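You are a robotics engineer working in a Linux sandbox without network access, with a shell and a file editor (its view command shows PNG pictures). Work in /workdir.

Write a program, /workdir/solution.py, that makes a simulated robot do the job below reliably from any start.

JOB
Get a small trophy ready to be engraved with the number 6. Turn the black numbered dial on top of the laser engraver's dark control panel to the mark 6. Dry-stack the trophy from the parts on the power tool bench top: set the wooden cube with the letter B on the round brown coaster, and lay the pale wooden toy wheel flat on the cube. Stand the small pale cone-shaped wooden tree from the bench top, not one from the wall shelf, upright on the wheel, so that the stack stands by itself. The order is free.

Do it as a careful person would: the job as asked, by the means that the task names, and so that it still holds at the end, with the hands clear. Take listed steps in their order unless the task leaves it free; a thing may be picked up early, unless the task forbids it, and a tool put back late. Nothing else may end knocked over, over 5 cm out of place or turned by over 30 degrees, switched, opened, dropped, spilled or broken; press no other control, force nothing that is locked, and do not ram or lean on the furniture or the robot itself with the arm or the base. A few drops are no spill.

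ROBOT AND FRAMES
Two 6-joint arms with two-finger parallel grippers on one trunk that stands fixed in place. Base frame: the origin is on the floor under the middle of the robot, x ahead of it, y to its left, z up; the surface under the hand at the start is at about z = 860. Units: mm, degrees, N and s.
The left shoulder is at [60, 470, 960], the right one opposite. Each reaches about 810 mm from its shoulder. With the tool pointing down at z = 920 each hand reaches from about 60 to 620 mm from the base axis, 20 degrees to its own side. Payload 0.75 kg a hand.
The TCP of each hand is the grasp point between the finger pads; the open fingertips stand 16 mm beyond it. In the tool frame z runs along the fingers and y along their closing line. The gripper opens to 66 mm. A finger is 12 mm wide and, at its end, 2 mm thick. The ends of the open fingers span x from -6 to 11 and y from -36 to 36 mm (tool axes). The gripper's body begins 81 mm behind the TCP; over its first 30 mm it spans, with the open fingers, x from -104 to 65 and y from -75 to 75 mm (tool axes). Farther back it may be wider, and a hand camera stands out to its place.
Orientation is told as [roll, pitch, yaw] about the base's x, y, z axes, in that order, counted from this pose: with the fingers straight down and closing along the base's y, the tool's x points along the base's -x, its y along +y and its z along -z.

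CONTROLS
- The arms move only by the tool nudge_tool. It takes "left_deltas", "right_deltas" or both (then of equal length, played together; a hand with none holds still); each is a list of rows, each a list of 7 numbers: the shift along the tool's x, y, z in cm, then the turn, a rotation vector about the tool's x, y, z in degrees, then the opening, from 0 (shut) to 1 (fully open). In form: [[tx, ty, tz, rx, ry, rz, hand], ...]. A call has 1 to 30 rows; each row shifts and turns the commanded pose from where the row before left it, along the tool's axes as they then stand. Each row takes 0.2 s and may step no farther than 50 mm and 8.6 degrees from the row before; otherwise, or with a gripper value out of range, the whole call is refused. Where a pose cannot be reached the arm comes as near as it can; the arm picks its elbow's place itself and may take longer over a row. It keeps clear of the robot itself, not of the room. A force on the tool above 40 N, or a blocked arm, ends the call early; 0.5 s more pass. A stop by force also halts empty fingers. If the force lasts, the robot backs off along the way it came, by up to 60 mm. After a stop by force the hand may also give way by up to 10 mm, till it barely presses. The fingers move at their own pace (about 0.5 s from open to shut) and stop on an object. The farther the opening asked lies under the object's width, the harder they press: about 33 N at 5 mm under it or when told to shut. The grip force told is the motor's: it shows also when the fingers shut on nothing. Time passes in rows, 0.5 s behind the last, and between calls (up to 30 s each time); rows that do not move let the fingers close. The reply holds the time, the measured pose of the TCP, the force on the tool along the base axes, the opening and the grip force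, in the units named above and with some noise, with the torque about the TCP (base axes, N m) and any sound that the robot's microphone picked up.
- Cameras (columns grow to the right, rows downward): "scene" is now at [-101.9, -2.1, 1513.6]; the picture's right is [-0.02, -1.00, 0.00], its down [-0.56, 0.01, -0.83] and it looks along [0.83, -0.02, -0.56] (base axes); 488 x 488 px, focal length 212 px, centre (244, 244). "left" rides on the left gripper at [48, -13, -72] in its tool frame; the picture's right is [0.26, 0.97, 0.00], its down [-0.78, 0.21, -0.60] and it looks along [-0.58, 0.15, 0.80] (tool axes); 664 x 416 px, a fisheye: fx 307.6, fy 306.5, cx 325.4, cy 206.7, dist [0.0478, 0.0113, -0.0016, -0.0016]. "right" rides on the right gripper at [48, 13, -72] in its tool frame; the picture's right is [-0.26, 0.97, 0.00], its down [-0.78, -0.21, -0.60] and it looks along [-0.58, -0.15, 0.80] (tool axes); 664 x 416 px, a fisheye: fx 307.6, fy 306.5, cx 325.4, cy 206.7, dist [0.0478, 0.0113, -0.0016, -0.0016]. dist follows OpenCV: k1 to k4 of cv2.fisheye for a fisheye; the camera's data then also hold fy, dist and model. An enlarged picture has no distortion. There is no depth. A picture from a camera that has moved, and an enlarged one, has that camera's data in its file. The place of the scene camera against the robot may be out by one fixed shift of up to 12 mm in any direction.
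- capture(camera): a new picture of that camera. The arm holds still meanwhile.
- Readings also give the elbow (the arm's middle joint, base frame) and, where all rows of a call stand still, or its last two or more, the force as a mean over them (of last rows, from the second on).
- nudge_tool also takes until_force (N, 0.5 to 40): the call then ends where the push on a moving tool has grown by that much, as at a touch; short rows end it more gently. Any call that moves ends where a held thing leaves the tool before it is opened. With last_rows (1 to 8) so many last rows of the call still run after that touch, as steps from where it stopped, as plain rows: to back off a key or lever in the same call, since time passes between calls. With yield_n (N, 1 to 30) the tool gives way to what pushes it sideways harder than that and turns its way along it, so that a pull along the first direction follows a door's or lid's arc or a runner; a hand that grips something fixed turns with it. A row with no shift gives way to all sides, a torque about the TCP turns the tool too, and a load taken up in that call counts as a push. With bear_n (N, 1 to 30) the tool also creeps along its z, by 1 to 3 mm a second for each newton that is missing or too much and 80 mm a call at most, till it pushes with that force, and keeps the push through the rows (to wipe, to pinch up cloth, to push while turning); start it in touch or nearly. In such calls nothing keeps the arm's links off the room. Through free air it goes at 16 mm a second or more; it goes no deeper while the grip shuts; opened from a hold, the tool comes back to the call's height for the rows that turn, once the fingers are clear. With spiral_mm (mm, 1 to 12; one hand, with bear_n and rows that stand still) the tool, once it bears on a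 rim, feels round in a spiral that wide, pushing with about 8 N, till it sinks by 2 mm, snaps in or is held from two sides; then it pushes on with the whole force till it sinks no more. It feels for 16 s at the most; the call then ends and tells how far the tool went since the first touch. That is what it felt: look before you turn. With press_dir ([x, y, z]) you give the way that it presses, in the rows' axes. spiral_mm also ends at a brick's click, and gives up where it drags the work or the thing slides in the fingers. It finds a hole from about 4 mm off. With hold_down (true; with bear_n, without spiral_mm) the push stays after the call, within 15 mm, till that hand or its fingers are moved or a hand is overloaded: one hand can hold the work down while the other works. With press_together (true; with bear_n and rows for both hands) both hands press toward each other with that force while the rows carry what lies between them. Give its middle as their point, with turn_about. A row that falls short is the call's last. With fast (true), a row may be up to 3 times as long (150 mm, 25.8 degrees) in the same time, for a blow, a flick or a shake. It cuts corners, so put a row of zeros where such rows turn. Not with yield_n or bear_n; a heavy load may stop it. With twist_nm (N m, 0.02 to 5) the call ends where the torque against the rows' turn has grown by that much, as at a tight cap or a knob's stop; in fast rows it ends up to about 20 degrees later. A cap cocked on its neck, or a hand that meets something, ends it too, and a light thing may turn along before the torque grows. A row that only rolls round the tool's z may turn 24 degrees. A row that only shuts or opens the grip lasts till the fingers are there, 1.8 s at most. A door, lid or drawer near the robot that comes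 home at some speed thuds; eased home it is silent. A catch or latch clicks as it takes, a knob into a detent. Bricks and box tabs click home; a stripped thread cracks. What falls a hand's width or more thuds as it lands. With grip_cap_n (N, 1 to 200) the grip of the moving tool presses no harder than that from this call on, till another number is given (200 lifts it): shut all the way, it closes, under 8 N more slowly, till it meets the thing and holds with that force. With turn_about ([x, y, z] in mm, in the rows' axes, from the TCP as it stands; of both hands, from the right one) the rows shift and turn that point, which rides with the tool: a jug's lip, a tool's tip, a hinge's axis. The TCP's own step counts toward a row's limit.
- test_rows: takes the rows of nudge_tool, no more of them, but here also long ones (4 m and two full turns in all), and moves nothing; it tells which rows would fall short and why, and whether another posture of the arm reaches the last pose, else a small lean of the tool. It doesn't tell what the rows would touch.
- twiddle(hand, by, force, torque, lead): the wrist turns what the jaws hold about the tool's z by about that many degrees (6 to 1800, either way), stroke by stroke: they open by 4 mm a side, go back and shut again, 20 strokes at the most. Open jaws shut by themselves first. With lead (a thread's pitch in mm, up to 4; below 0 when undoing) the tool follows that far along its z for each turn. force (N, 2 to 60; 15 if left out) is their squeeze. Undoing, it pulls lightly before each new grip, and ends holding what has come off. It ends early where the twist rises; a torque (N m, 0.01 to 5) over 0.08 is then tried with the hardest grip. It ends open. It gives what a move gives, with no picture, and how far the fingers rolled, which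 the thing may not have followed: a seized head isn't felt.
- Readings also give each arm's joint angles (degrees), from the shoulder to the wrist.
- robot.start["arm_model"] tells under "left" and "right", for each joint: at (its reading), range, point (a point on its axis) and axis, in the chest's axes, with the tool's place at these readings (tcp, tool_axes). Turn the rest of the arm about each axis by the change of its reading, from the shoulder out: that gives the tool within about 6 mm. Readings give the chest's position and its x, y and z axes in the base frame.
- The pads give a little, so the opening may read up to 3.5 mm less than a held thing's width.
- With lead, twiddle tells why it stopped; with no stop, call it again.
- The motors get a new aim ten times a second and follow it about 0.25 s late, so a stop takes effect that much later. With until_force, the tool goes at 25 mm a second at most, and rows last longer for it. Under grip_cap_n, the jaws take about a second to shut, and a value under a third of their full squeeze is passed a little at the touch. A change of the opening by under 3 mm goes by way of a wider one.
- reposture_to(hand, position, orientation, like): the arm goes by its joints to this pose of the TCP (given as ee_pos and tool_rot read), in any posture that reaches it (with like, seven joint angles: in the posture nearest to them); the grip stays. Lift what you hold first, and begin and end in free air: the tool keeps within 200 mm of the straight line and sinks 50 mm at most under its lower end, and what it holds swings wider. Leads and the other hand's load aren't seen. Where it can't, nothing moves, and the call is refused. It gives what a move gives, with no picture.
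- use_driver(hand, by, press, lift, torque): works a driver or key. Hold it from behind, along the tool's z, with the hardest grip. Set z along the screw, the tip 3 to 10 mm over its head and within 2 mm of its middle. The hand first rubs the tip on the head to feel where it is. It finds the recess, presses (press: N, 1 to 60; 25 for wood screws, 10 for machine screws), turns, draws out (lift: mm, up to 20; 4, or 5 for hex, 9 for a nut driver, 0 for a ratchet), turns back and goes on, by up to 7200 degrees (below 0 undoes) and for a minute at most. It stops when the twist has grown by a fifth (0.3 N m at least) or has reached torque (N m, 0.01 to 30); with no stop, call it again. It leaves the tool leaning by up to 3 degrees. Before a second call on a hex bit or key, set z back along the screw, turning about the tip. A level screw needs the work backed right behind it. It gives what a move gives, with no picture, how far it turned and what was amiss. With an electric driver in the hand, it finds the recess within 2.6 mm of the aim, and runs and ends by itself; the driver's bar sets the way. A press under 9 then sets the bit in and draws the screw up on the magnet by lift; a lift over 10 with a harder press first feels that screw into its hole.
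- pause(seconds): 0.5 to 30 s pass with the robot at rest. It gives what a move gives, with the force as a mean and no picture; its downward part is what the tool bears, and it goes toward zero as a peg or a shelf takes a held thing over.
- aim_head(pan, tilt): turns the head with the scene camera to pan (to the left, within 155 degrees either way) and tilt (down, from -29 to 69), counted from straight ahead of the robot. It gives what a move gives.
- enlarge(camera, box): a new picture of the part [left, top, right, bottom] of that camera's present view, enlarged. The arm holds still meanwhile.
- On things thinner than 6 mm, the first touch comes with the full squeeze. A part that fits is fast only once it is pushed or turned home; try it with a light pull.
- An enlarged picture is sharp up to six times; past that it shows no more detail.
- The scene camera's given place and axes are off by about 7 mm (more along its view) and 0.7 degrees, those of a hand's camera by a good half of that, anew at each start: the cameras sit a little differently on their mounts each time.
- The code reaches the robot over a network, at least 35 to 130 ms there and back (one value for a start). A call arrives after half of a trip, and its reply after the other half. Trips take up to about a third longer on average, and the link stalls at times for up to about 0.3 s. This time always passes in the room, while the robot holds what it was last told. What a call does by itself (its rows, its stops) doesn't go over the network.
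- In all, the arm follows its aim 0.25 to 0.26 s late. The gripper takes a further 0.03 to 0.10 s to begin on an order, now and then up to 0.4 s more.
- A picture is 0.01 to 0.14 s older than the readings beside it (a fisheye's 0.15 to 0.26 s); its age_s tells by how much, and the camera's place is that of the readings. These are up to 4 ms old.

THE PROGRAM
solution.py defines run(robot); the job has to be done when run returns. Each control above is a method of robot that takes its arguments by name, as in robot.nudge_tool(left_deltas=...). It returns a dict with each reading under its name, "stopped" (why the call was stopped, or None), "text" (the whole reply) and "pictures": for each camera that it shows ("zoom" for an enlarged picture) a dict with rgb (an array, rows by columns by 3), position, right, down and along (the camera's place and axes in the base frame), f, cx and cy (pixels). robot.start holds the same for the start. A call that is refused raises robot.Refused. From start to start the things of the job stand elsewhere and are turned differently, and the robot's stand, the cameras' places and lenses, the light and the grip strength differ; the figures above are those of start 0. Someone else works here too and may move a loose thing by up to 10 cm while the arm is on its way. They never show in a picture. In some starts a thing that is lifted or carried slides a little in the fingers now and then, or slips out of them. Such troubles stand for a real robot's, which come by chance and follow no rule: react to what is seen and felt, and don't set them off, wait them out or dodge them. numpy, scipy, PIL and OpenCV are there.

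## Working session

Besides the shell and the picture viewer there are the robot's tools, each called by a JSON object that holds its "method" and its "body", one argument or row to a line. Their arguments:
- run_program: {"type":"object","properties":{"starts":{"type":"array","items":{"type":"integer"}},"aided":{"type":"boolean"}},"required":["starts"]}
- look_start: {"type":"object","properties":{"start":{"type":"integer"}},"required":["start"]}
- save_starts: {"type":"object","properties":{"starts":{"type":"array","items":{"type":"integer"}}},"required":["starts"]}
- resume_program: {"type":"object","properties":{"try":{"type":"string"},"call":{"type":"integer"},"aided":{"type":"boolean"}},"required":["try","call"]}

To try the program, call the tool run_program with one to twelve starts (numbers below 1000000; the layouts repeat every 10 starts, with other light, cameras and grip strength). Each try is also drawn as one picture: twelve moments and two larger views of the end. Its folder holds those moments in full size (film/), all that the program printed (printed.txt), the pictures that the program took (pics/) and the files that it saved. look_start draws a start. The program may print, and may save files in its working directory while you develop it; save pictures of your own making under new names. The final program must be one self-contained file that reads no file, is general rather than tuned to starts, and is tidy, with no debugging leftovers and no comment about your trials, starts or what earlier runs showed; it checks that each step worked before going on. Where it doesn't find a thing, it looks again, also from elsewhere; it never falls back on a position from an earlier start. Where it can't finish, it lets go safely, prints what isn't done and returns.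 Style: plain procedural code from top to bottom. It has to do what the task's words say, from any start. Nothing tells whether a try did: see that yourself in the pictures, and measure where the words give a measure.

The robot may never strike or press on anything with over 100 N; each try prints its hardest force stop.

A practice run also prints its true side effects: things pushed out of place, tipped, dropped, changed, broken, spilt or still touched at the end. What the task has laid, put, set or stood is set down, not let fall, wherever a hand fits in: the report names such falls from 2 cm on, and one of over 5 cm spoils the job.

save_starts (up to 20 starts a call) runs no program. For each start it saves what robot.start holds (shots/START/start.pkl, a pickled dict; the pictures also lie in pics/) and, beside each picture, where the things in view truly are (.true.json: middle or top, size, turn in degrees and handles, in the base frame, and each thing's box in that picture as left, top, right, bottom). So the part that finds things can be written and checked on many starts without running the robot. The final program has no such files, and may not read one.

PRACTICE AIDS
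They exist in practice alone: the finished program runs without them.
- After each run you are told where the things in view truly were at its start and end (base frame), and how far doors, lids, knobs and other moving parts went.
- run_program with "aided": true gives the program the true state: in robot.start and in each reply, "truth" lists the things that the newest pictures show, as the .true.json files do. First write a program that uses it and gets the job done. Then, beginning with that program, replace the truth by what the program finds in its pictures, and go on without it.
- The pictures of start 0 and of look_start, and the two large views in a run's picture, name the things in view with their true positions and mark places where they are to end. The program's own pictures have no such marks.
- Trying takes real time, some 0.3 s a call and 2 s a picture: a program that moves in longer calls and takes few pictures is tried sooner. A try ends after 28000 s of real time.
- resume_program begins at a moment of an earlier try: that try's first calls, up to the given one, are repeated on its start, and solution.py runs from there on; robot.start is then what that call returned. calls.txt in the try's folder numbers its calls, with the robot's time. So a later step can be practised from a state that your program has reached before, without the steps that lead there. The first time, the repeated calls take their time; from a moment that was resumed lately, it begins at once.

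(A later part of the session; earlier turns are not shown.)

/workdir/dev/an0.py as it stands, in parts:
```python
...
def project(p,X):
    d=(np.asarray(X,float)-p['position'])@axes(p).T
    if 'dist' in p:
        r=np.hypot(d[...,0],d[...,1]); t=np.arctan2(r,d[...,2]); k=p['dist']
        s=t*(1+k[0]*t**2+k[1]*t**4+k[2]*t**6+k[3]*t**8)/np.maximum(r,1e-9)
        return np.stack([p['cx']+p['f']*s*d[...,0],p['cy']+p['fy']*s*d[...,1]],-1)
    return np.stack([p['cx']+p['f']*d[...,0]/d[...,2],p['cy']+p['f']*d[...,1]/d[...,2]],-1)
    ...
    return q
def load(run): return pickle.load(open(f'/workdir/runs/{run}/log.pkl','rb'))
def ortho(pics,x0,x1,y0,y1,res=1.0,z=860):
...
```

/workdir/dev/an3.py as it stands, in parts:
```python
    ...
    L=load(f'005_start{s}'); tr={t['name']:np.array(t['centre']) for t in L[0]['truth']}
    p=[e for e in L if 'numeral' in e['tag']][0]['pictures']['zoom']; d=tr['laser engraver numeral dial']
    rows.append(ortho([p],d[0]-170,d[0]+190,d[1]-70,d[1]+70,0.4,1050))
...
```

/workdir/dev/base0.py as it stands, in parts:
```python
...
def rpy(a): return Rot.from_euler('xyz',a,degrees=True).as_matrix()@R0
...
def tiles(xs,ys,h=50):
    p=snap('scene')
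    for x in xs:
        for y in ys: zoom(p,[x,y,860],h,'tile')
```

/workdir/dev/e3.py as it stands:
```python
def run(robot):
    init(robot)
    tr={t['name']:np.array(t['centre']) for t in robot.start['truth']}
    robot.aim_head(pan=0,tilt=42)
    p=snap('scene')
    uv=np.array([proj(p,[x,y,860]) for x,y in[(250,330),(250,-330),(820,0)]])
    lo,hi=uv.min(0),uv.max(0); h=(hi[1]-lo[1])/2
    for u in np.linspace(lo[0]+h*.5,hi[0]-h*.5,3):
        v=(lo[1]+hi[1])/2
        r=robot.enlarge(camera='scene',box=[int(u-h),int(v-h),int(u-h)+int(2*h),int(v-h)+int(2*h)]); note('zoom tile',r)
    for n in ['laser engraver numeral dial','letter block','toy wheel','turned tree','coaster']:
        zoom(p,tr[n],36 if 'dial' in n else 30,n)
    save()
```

View /workdir/pics/a.png

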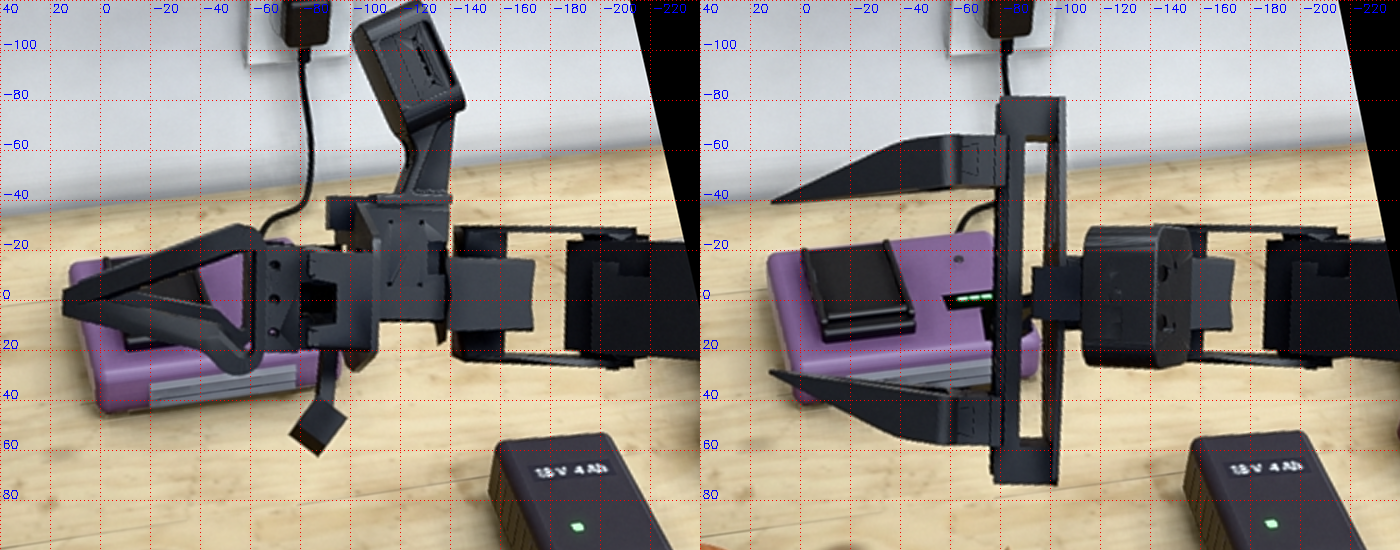

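```bash
cd /workdir/dev; cat > s0_head.py <<'EOF'
"""Turn the engraver's dial to 6 and stack cube, wheel and tree on the coaster.

The head camera maps the bench and finds the parts by fitting their outlines.
Each hand finds its true pose in that map by matching its own picture to the
bench's grain, since the motors' readings are off by millimetres and degrees.
Lengths are in mm, angles in degrees, poses are 4 x 4 matrices.
"""
import cv2
import numpy as np
from scipy.spatial.transform import Rotation

BENCH_Z = 860.0
PANEL_Z = BENCH_Z + 190.0
STACK = ["coaster", "cube", "wheel", "tree"]
HEIGHT = {"coaster": 14.0, "cube": 40.0, "wheel": 14.0, "tree": 102.0}

# Round parts as (radius, height) from the foot up, and the circles that show on them.
PROFILE = {
    "coaster": [(45, 0), (45, 13), (44, 14)],
    "wheel": [(22, 0), (24, 3), (24, 11), (21, 14)],
    "tree": [(25, 0), (25, 8), (17, 30), (21, 30), (12, 52), (15, 52), (7, 74), (9, 74), (0, 102)],
}
CIRCLES = {
    "coaster": [(45, 0), (45, 13), (36.5, 14)],
    "wheel": [(23, 1), (24, 11), (17, 14), (7, 14), (2.7, 14)],
    "tree": [(25, 0), (21, 30), (15, 52), (9, 74)],
}
EOF
cat > s1_vision.py <<'EOF'


# ---------------------------------------------------------------- poses and cameras

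def frame(position=(0, 0, 0), turn=(0, 0, 0)):
    """Poses from positions and rotation vectors."""
    position, turn = np.broadcast_arrays(np.asarray(position, float), np.asarray(turn, float))
    pose = np.zeros(position.shape[:-1] + (4, 4))
    matrices = Rotation.from_rotvec(np.radians(turn).reshape(-1, 3)).as_matrix()
    pose[..., :3, :3] = matrices.reshape(position.shape + (3,))
    pose[..., :3, 3] = position
    pose[..., 3, 3] = 1
    return pose


def turn_of(pose):
    return Rotation.from_matrix(pose[..., :3, :3]).as_rotvec(degrees=True)


def place_points(pose, points):
    return np.asarray(points, float) @ np.swapaxes(pose[..., :3, :3], -1, -2) + pose[..., None, :3, 3]


def offset(pose, change, pivot=(0, 0, 0)):
    """The pose shifted and turned along its own axes, about a pivot of its own."""
    change = np.asarray(change, float)
    return pose @ frame(change[..., :3] + pivot, change[..., 3:]) @ frame(-np.asarray(pivot, float))


def shifted(pose, by):
    return frame(by) @ pose


def heading(vector):
    return np.degrees(np.arctan2(vector[..., 1], vector[..., 0]))


def wrap(angle, period=360.0):
    return (angle + period / 2) % period - period / 2


def as_view(picture):
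    pose = frame(picture["position"])
    pose[:3, :3] = np.transpose([picture["right"], picture["down"], picture["along"]])
    return {"rgb": np.asarray(picture["rgb"], np.uint8), "pose": pose, "dist": picture.get("dist"),
            "focal": np.array([picture["f"], picture.get("fy", picture["f"])]),
            "centre": np.array([picture["cx"], picture["cy"]]) - 0.5}


def project(view, points):
    local = (points - view["pose"][:3, 3]) @ view["pose"][:3, :3]
    if view["dist"] is None:
        scale = 1 / np.maximum(local[..., 2], 1e-3)
    else:
        radius = np.hypot(local[..., 0], local[..., 1]) + 1e-9
        angle = np.minimum(np.arctan2(radius, local[..., 2]), 1.5)
        scale = angle * np.polyval([*view["dist"][::-1], 1], angle ** 2) / radius
    return view["centre"] + view["focal"] * local[..., :2] * scale[..., None]


def rays(view, pixels):
    flat = (pixels - view["centre"]) / view["focal"]
    ahead = np.ones(flat.shape[:-1])
    if view["dist"] is not None:
        angle = radius = np.linalg.norm(flat, axis=-1) + 1e-9
        for _ in range(6):
            angle = radius / np.polyval([*view["dist"][::-1], 1], angle ** 2)
        ahead = radius / np.tan(angle)
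    local = np.concatenate([flat, ahead[..., None]], axis=-1)
    return (local / np.linalg.norm(local, axis=-1, keepdims=True)) @ view["pose"][:3, :3].T


def on_plane(view, pixels, z):
    way, eye = rays(view, pixels), view["pose"][:3, 3]
    return eye + way * ((z - eye[2]) / np.minimum(way[..., 2:], -1e-3))


def pixel_grid(shape):
    return np.dstack(np.meshgrid(np.arange(shape[1]), np.arange(shape[0]))).astype(float)


def sample(image, pixels):
    """The image's values at a 2-D array of pixel places; zero outside it."""
    return cv2.remap(image, np.clip(pixels, -9, 9999).astype(np.float32), None, cv2.INTER_LINEAR)


def blur(image, sigma):
    return cv2.GaussianBlur(image, (0, 0), sigma)


def grow(mask, pixels):
    """The mask widened by so many pixels, or narrowed if they are negative."""
    disc = cv2.getStructuringElement(cv2.MORPH_ELLIPSE, (2 * abs(pixels) + 1,) * 2)
    return (cv2.dilate if pixels > 0 else cv2.erode)(mask.astype(np.uint8), disc) > 0


def top_view(tiles, low, high, z, mm_per_pixel=1.0):
    """Pictures from one place, joined into a view straight down on the plane z."""
    eye = tiles[0]["pose"][:3, 3]
    view = {"pose": frame(eye, (180, 0, 0)), "dist": None, "z": z,
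            "focal": np.full(2, (eye[2] - z) / mm_per_pixel),
            "centre": np.array([eye[0] - low[0], high[1] - eye[1]]) / mm_per_pixel}
    shape = (np.subtract(high, low)[::-1] / mm_per_pixel).astype(int)
    points = on_plane(view, pixel_grid(shape), z)
    total, weights = 0, 1e-6
    for tile in tiles:
        pixels = project(tile, points)
        weight = np.minimum(pixels, np.array(tile["rgb"].shape[1::-1]) - 1 - pixels).min(-1).clip(0)
        total = total + sample(tile["rgb"], pixels) * weight[..., None]
        weights = weights + weight[..., None]
    view["rgb"] = (total / weights).astype(np.uint8)
    return view


def colours(rgb, sigma=0.8):
    """Brightness, redness and yellowness as logarithms, so that the light only adds to them."""
    red, green, blue = np.log(blur(rgb.astype(np.float32), sigma) + 10).transpose(2, 0, 1)
    return np.dstack([(red + green + blue) / 3, red - green, green - blue])


# ---------------------------------------------------------------- outlines and their fit

def line_edges(corners, closed=False, spacing=2.0):
    """Rows of point and direction along a chain of corners."""
    corners = np.asarray(corners, float)
    rows = []
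    for start, end in zip(corners, np.roll(corners, -1, 0) if closed else corners[1:]):
        length = np.linalg.norm(end - start)
        count = max(1, int(length / spacing))
        rows += [[*(start + (end - start) * (i + 0.5) / count), *((end - start) / length)] for i in range(count)]
    return np.array(rows)


def circle_edges(radius, z, x=0.0, y=0.0):
    angle = np.linspace(0, 2 * np.pi, int(12 + 2.5 * radius), endpoint=False)
    cos, sin = np.cos(angle), np.sin(angle)
    return np.column_stack([x + radius * cos, y + radius * sin, z + 0 * cos, -sin, cos, 0 * cos])


def box_edges(x0, x1, y0, y1, z, spacing=2.0):
    return line_edges([(x0, y0, z), (x1, y0, z), (x1, y1, z), (x0, y1, z)], True, spacing)


def cube_edges(eye):
    rows = []
    for turn in [(0, 0, 0), (180, 0, 0), (90, 0, 0), (-90, 0, 0), (0, 90, 0), (0, -90, 0)]:
        face = frame((0, 0, 20), turn)
        if (eye - face[:3, 3]) @ face[:3, 2] > 24:
            flat = np.vstack([box_edges(-19.6, 19.6, -19.6, 19.6, 19.6), box_edges(-17, 17, -17, 17, 20, 4)])
            rows.append(np.hstack([place_points(face, flat[:, :3]), flat[:, 3:] @ face[:3, :3].T]))
    return np.vstack(rows)


def round_edges(name, eye):
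    rows = [circle_edges(radius, z) for radius, z in CIRCLES[name]]
    profile = PROFILE[name]
    for (r0, z0), (r1, z1) in zip(profile, profile[1:]):
        if z1 - z0 < 4:
            continue
        cos = (r0 + (r1 - r0) / (z1 - z0) * (eye[2] - z0)) / max(np.hypot(*eye[:2]), 1e-6)
        for side in (-1, 1) if abs(cos) < 1 else ():
            angle = np.arctan2(eye[1], eye[0]) + side * np.arccos(cos)
            rows.append(line_edges([(r * np.cos(angle), r * np.sin(angle), z) for r, z in [(r0, z0), (r1, z1)]]))
    rows = np.vstack(rows)
    way = eye - rows[:, :3]
    sight = rows[:, :3] + np.arange(1.5, 90, 1.5)[:, None, None] * way / np.linalg.norm(way, axis=1)[:, None]
    radii, levels = np.transpose(profile)
    inside = np.hypot(sight[..., 0], sight[..., 1]) < np.interp(sight[..., 2], levels, radii, 0, 0) - 0.6
    return rows[~inside.any(0)]


def panel_edges():
    """The dial's plate, the display, the two buttons and the panel's sides, about the dial's foot."""
    return np.vstack([box_edges(-37, 37, -37, 37, 0), box_edges(94, 122, -37, 37, 0, 4),
                      box_edges(-160, 190, -50, 50, 0, 10),
                      circle_edges(11, 8, -110, 20), circle_edges(11, 8, -110, -20)])


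def edges_of(name, eye):
    """The edges of a thing that show from the eye, both in the thing's own frame."""
    if name == "panel":
        return panel_edges()
    if name == "fingers":
        return np.vstack([line_edges(np.multiply(FINGER_EDGE, (1, side, 1)), spacing=1.0) for side in (-1, 1)])
    return cube_edges(eye) if name == "cube" else round_edges(name, eye)


def edge_fields(view):
    """Edge strength and direction (as a doubled angle) at three degrees of blur."""
    if "fields" not in view:
        image = colours(view["rgb"]) * np.float32([1, 3, 2])
        dx, dy = [cv2.Sobel(image, cv2.CV_32F, i, 1 - i, scale=1 / 8) for i in (1, 0)]
        xx, yy, xy = (dx * dx).sum(-1), (dy * dy).sum(-1), (dx * dy).sum(-1)
        field = np.dstack([yy - xx, -2 * xy]) / (cv2.dilate(xx + yy, np.ones((5, 5))) + 0.03 ** 2)[..., None]
        field[view.get("hidden", False)] = 0
        view["fields"] = [blur(field, 2.5), blur(field, 1.2), field]
    return view["fields"]


def open_edges(view, name, pose):
    """The thing's edges that lie in the picture and not behind anything known."""
    eye = np.linalg.solve(pose, view["pose"][:, 3])[:3]
    edges = edges_of(name, eye)
    seen = np.ones(view["rgb"].shape[:2], np.float32) - view.get("hidden", 0)
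    return edges[sample(seen, project(view, place_points(pose, edges[:, :3]))[None])[0] > 0.99]


def edge_scores(view, field, edges, poses):
    """For each pose, how well the picture's edges run along the thing's: 1 at best, 0 by chance."""
    pixels = project(view, place_points(poses, edges[:, :3]))
    run = project(view, place_points(poses, edges[:, :3] + edges[:, 3:] * 0.5)) - pixels
    du, dv = run[..., 0], run[..., 1]
    found = sample(field, pixels)
    return ((found[..., 0] * (du * du - dv * dv) + found[..., 1] * 2 * du * dv) / (du * du + dv * dv + 1e-9)).mean(1)


def fit(view, name, guess, spread, seeds=None):
    """The best pose near the guess and its score. Spread bounds three shifts and three turns."""
    random = np.random.default_rng(0)
    spread = np.asarray(spread, float)
    pivot = (0, 0, min(HEIGHT.get(name, 0) / 2, 35))
    fields = edge_fields(view)
    changes = random.uniform(-1, 1, (2000, 6)) * spread if seeds is None else seeds
    step = np.minimum(spread / 3, [2, 2, 2, 4, 4, 4])
    pose = guess
    for generation in range(12):
        edges = open_edges(view, name, pose)
        if len(edges) < 25:
            return guess, 0.0
        scores = edge_scores(view, fields[generation // 4], edges, offset(guess, changes, pivot))
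        doubt = 0.02 * ((changes / np.maximum(spread, 1e-6)) ** 2).sum(1)
        best = np.argsort(doubt - scores)[:12]
        pose, score = offset(guess, changes[best[0]], pivot), scores[best[0]]
        children = np.repeat(changes[best], 20, 0) + random.normal(size=(240, 6)) * step * 0.78 ** generation
        changes = np.vstack([changes[best], children])
    return pose, float(score)
EOF
cat > dbg.py <<'EOF'
import pickle
np.set_printoptions(precision=2,suppress=True,linewidth=170)
def load(run): return pickle.load(open(f'/workdir/runs/{run}/log.pkl','rb'))
TRUE={'cube':'letter block','wheel':'toy wheel','tree':'turned tree','coaster':'coaster','panel':'laser engraver numeral dial'}
def true_pose(truth,name):
    t=[t for t in truth if t['name']==TRUE[name]]
    if not t: return None
    t=t[0]
    if name=='panel': return frame(t['pivot'])
    return frame([*t['centre'][:2],t['foot_top_z'][0]],[0,0,t['yaw']])
def draw(view,items,scale=2,crop=None,text=''):
    im=cv2.resize(view['rgb'],None,fx=scale,fy=scale,interpolation=cv2.INTER_CUBIC); allp=[]
    if 'hidden' in view:
        h=cv2.resize(view['hidden'].astype(np.uint8),None,fx=scale,fy=scale)>0; im[h]=(im[h]*.6+[0,0,90]).astype(np.uint8)
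    for name,pose in items:
        e=open_edges(view,name,pose); px=(project(view,place_points(pose,e[:,:3]))+.5)*scale-.5; allp.append(px)
        for u in px: cv2.circle(im,(int(round(u[0]*4)),int(round(u[1]*4))),4,(0,255,0) if name!='coaster' else (0,255,255),-1,shift=2)
    if crop:
        a=np.vstack(allp); c=(a.min(0)+a.max(0))/2; im=cv2.getRectSubPix(im,(crop,crop),(float(round(c[0]))+.5,float(round(c[1]))+.5))
    cv2.putText(im,text,(3,14),0,.5,(255,0,0),1)
    return im
def sheet(ims,cols,out='/workdir/pics/a.png'):
    h=max(i.shape[0] for i in ims); w=max(i.shape[1] for i in ims); M=np.zeros((h*((len(ims)+cols-1)//cols),w*min(cols,len(ims)),3),np.uint8)
    for k,i in enumerate(ims): M[k//cols*h:k//cols*h+i.shape[0],k%cols*w:k%cols*w+i.shape[1]]=i
    cv2.imwrite(out,M[...,::-1])
EOF
cat > t1.py <<'EOF'
for f in ['s0_head.py','s1_vision.py','dbg.py']: exec(open('/workdir/dev/'+f).read())
import time
ims=[]
for s in [0,11,12,13,14,15,16,17,18,19,2,7]:
    L=load(f'005_start{s}'); line=''
    for n in ['coaster','cube','wheel','tree','panel']:
        v=as_view([e for e in L if e['tag']=='zoom '+TRUE[n]][0]['pictures']['zoom']); T=true_pose(L[0]['truth'],n); t=time.time()
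        P,sc=fit(v,n,T,[22,22,0,0,0,5 if n in('cube','panel') else 0])
        line+=f' {n} {(P-T)[:2,3].round(1)} {sc:.2f}'
        if s in(0,12,13) and n!='panel': ims.append(draw(v,[(n,P)],2,380))
    print(s,line,round(time.time()-t,2))
sheet(ims,4)
EOF
python3 t1.py
```

```text
0  coaster [-3.5 -4.5] 0.52 cube [-7.1 -2.8] 0.36 wheel [-3.1 -5.1] 0.62 tree [-2.3 -7.2] 0.28 panel [-0.2 -2.4] 0.45 0.35
11  coaster [-4.  -0.7] 0.54 cube [-6.  -3.4] 0.30 wheel [-3.  -2.1] 0.60 tree [-0.3 -2.5] 0.33 panel [-7.4  1.8] 0.46 0.35
12  coaster [-1.2  2.3] 0.42 cube [-6.8  2.2] 0.31 wheel [-0.6  0.6] 0.58 tree [1.6 0.1] 0.35 panel [-4.8  1.8] 0.54 0.31
13  coaster [9.2 2.2] 0.52 cube [6.7 2. ] 0.44 wheel [9.5 2.7] 0.59 tree [10.5  1.9] 0.33 panel [6.8 3. ] 0.48 0.34
14  coaster [ -6.7 -17.1] 0.45 cube [ -5.1 -12.6] 0.38 wheel [ -4.7 -13.1] 0.60 tree [ -5.2 -15.3] 0.32 panel [ -1.3 -14.9] 0.50 0.28
15  coaster [2.4 3.2] 0.44 cube [3.  2.1] 0.34 wheel [4.2 2.9] 0.55 tree [5.8 3.7] 0.42 panel [-0.9  1.2] 0.52 0.26
16  coaster [-4.5 -2.8] 0.41 cube [-6.  -4.8] 0.45 wheel [-2.6 -2.7] 0.53 tree [-1.2 -1.4] 0.49 panel [-9.5 -5.3] 0.53 0.23
17  coaster [ 23.6 -11.1] 0.35 cube [20.  -0.9] 0.39 wheel [ 17.1 -11.4] 0.32 tree [ 18.8 -14.8] 0.25 panel [-18.3  15.2] 0.18 0.32
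18  coaster [-1.8  0.7] 0.45 cube [-1.9  1.4] 0.38 wheel [-0.8  2.4] 0.54 tree [-1.   2.9] 0.40 panel [-1.6 -1.8] 0.48 0.31
19  coaster [-4.9 -4. ] 0.45 cube [-6.  -6.1] 0.41 wheel [-3.1 -4.9] 0.54 tree [ 0.3 -3.6] 0.34 panel [-14.2  -5.4] 0.43 0.34
2  coaster [12.4 -7.3] 0.46 cube [ 6.4 -2.2] 0.30 wheel [ 7.3 -3.8] 0.56 tree [ 8.2 -6.9] 0.28 panel [8.7 0.6] 0.33 0.23
7  coaster [-3.4 -2.5] 0.52 cube [-5.7  0.3] 0.34 wheel [-4.7 -1.7] 0.59 tree [-4.9 -2.7] 0.31 panel [ 5.3 -1.3] 0.36 0.27
```

View /workdir/pics/a.png

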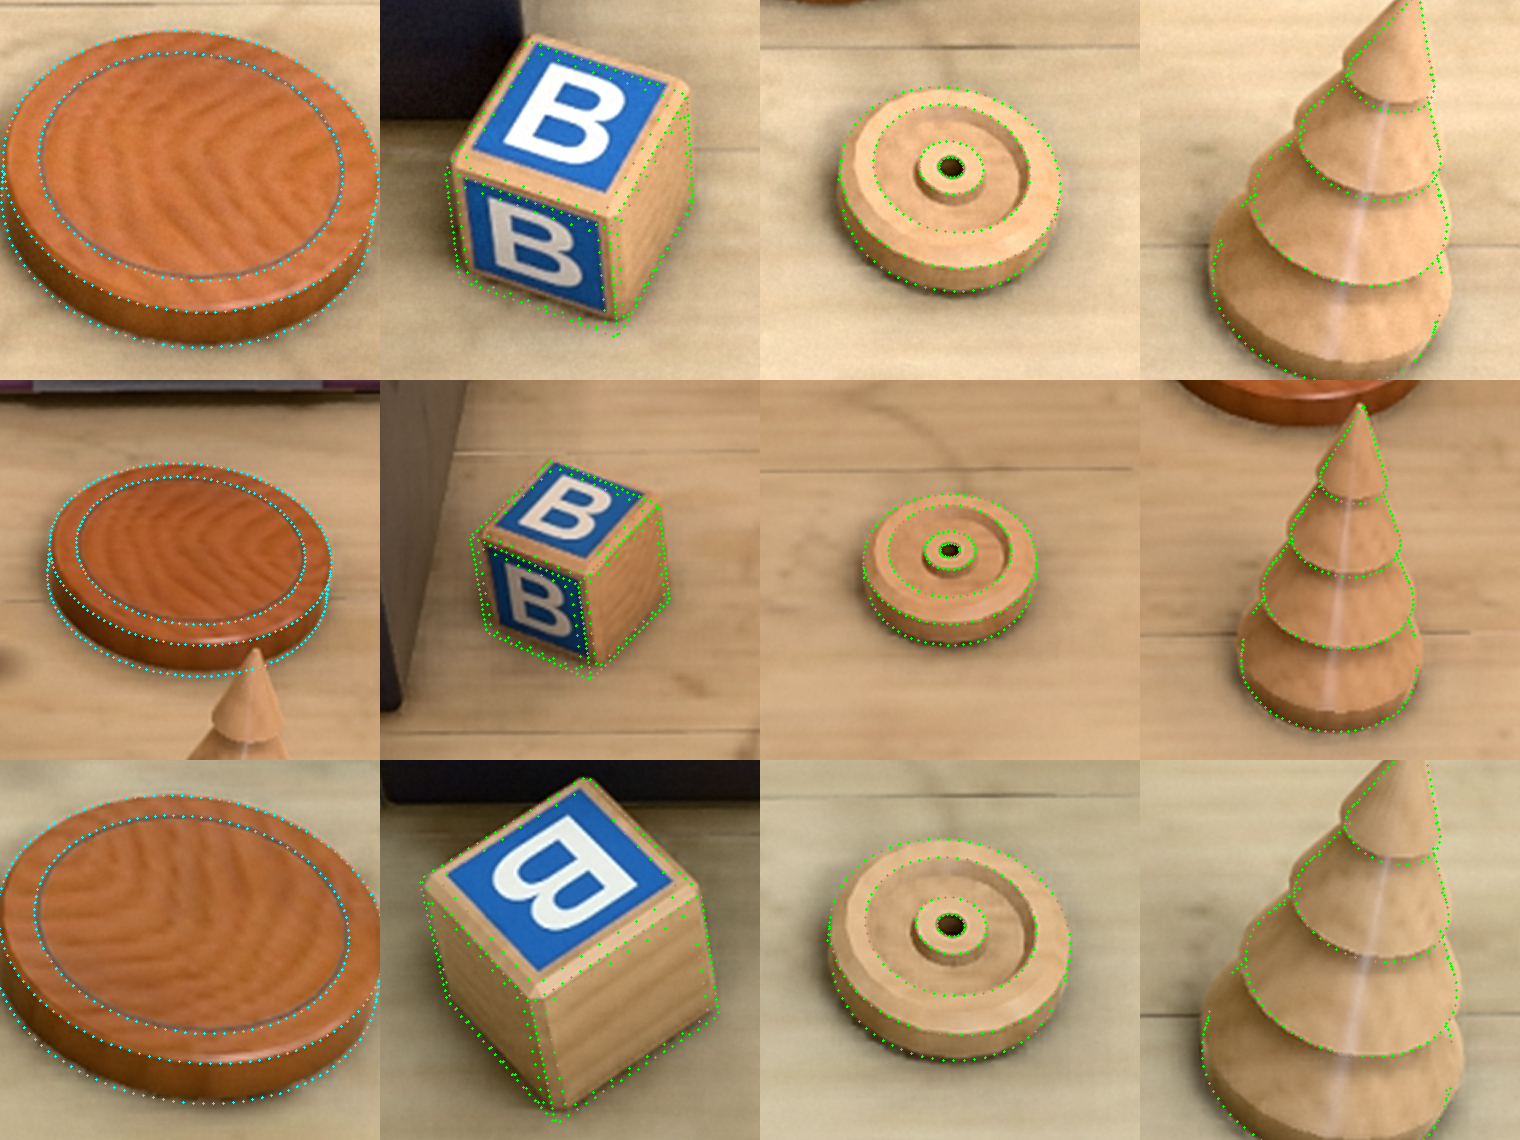

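```bash
cd /workdir/dev; cat > t2.py <<'EOF'
for f in ['s0_head.py','s1_vision.py','dbg.py']: exec(open('/workdir/dev/'+f).read())
ims=[]
for s,h in [(0,'right'),(3,'right'),(2,'left'),(5,'left')]:
    p=pickle.load(open(f'/workdir/shots/{s}/start.pkl','rb'))['pictures'][h]
    im=(255*(p['rgb'][90:290,150:510]/255.)**.5).astype(np.uint8)
    ims.append(cv2.resize(im,None,fx=2,fy=2,interpolation=cv2.INTER_CUBIC))
sheet(ims,2)
EOF
python3 t2.py
```

```text
(no output)
```

View /workdir/pics/a.png

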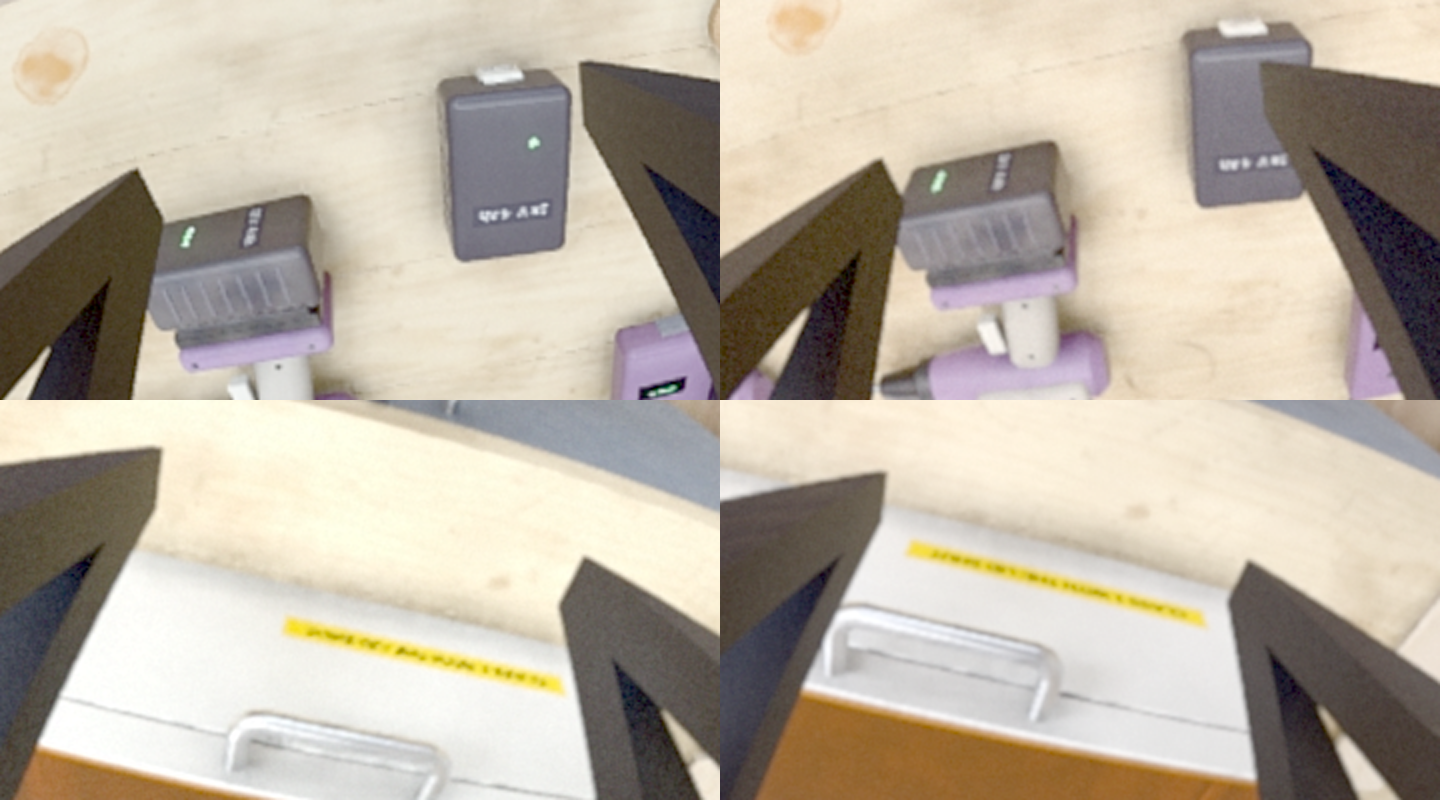

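```bash
cd /workdir/dev; cat > t3.py <<'EOF'
for f in ['s0_head.py','s1_vision.py','dbg.py']: exec(open('/workdir/dev/'+f).read())
from scipy.optimize import least_squares
from base0 import rpy
def tool_view(p,pos,rot):
    v=as_view(p); T=frame(pos); T[:3,:3]=rpy(rot); v['pose']=np.linalg.inv(T)@v['pose']; return v
V=[]
for s in range(20):
    d=pickle.load(open(f'/workdir/shots/{s}/start.pkl','rb'))
    for h in('left','right'): V.append((tool_view(d['pictures'][h],d[h+'_ee_pos'],d[h+'_tool_rot']),66,len(V)))
print(V[0][0]['pose'],V[1][0]['pose'],np.std([v[0]['pose'] for v in V[::2]],0))
L=load('003_start2')
for e in L:
    if 'right' in e.get('pictures',{}) and e['tag']!='start': V.append((tool_view(e['pictures']['right'],e['read']['right_ee_pos'],e['read']['right_tool_rot']),e['read']['right_grip_width'],5))
V=[v for v in V if v[1]>5]
FINGER_EDGE=np.array([(-16,37,-20),(-3.5,33,15),(8,33.5,15),(16,47,-15.)])
X=np.zeros((40,6))
def cam(v,x):
    w=dict(v); w['pose']=frame(x[:3])@v['pose']@frame(turn=x[3:]); return w
for v,w,i in V[:40]:
    P,sc=fit(v,'fingers',np.eye(4),[8,8,8,0,0,0]); X[i,:3]=-P[:3,3]
print(X[:,:3].mean(0),X[:,:3].std(0))
def pts(E,w):
    t=np.linspace(.1,.9,12)[:,None]; E=E+[0,(w-66)/2,0]
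    return np.vstack([(E[k]+(E[k+1]-E[k])*t)*[1,s,1] for s in(-1,1) for k in range(3)]),np.vstack([np.tile((E[k+1]-E[k])*[1,s,1]*.01,(12,1)) for s in(-1,1) for k in range(3)])
E=FINGER_EDGE.copy()
for it,rng in enumerate([12,8,4,3]):
    obs=[]
    for v,w,i in V:
        p,t=pts(E,w); c=cam(v,X[i]); u=project(c,p); d=project(c,p+t)-u; n=np.c_[-d[:,1],d[:,0]]/np.linalg.norm(d,axis=1)[:,None]
        g=blur(v['rgb'].astype(np.float32).mean(-1),.8); ks=np.arange(-rng,rng+.1,.25)
        pr=sample(g,u[:,None]+n[:,None]*ks[None,:,None]); gr=np.abs(np.diff(pr,axis=1)); gr=cv2.GaussianBlur(gr,(9,1),2); k=gr.argmax(1)
        obs.append((u+n*(ks[k]+.125)[:,None],n,gr.max(1)>4))
    def res(z):
        E2=E+z[:12].reshape(4,3); X2=z[12:].reshape(40,6); r=[]
        for (v,w,i),(q,n,ok) in zip(V,obs): r.append((((project(cam(v,X2[i]),pts(E2,w)[0])-q)*n).sum(1)*ok))
        return np.r_[np.concatenate(r),(X2/[2.3,2.3,2.3,.25,.25,.25]).ravel()*.4,(E2[[0,3],2]-[-20,-15])*5,(E2[1,2]-E2[2,2])*2,X2.mean(0)*10]
    z=least_squares(res,np.r_[np.zeros(12),X.ravel()],loss='soft_l1',max_nfev=8).x; E=E+z[:12].reshape(4,3); X=z[12:].reshape(40,6)
    print(E.tolist().__repr__() if 0 else E.round(1).tolist(),X.std(0),np.abs(X).max(0),np.median(np.abs(res(np.r_[np.zeros(12),X.ravel()])[:2880])))
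pickle.dump(X,open('mounts.pkl','wb'))
EOF
time python3 t3.py
```

```text
[[  0.26  -0.78  -0.58  47.95]
 [  0.97   0.2    0.15 -11.93]
 [  0.    -0.6    0.8  -72.17]
 [  0.     0.     0.     1.  ]] [[ -0.26  -0.77  -0.58  48.06]
 [  0.97  -0.21  -0.15  11.91]
 [ -0.    -0.6    0.8  -73.89]
 [  0.     0.     0.     1.  ]] [[0.   0.   0.   0.59]
 [0.   0.   0.   0.48]
 [0.   0.   0.   0.19]
 [0.   0.   0.   0.  ]]
[-0.59  0.27  3.46] [3.11 2.57 3.87]
[[-14.5, 35.8, -20.0], [-2.3, 32.5, 16.6], [7.9, 32.7, 18.8], [14.8, 47.7, -15.0]] [3.05 2.54 3.98 0.22 0.13 0.34] [8.26 6.96 9.86 0.91 0.28 1.07] 0.1919606247832128
[[-14.8, 36.0, -20.0], [-1.8, 32.4, 17.9], [8.0, 32.8, 18.7], [14.9, 47.5, -15.0]] [3.03 2.53 3.97 0.2  0.16 0.4 ] [8.23 6.85 9.72 0.68 0.45 1.34] 0.11215517646842361
[[-13.5, 35.8, -20.0], [-1.4, 32.6, 15.2], [8.5, 33.0, 16.0], [14.8, 46.2, -15.0]] [3.04 2.59 4.04 0.28 0.32 0.41] [8.81 6.6  9.63 0.99 1.61 1.32] 0.10122589643392767
[[-13.3, 35.8, -20.0], [-1.4, 32.5, 15.0], [8.5, 32.9, 15.8], [14.8, 46.2, -15.0]] [3.03 2.58 4.05 0.24 0.3  0.42] [8.59 6.64 9.78 0.86 1.44 1.37] 0.11062956562718457
real	0m55.809s
user	0m59.799s
sys	0m0.982s
```

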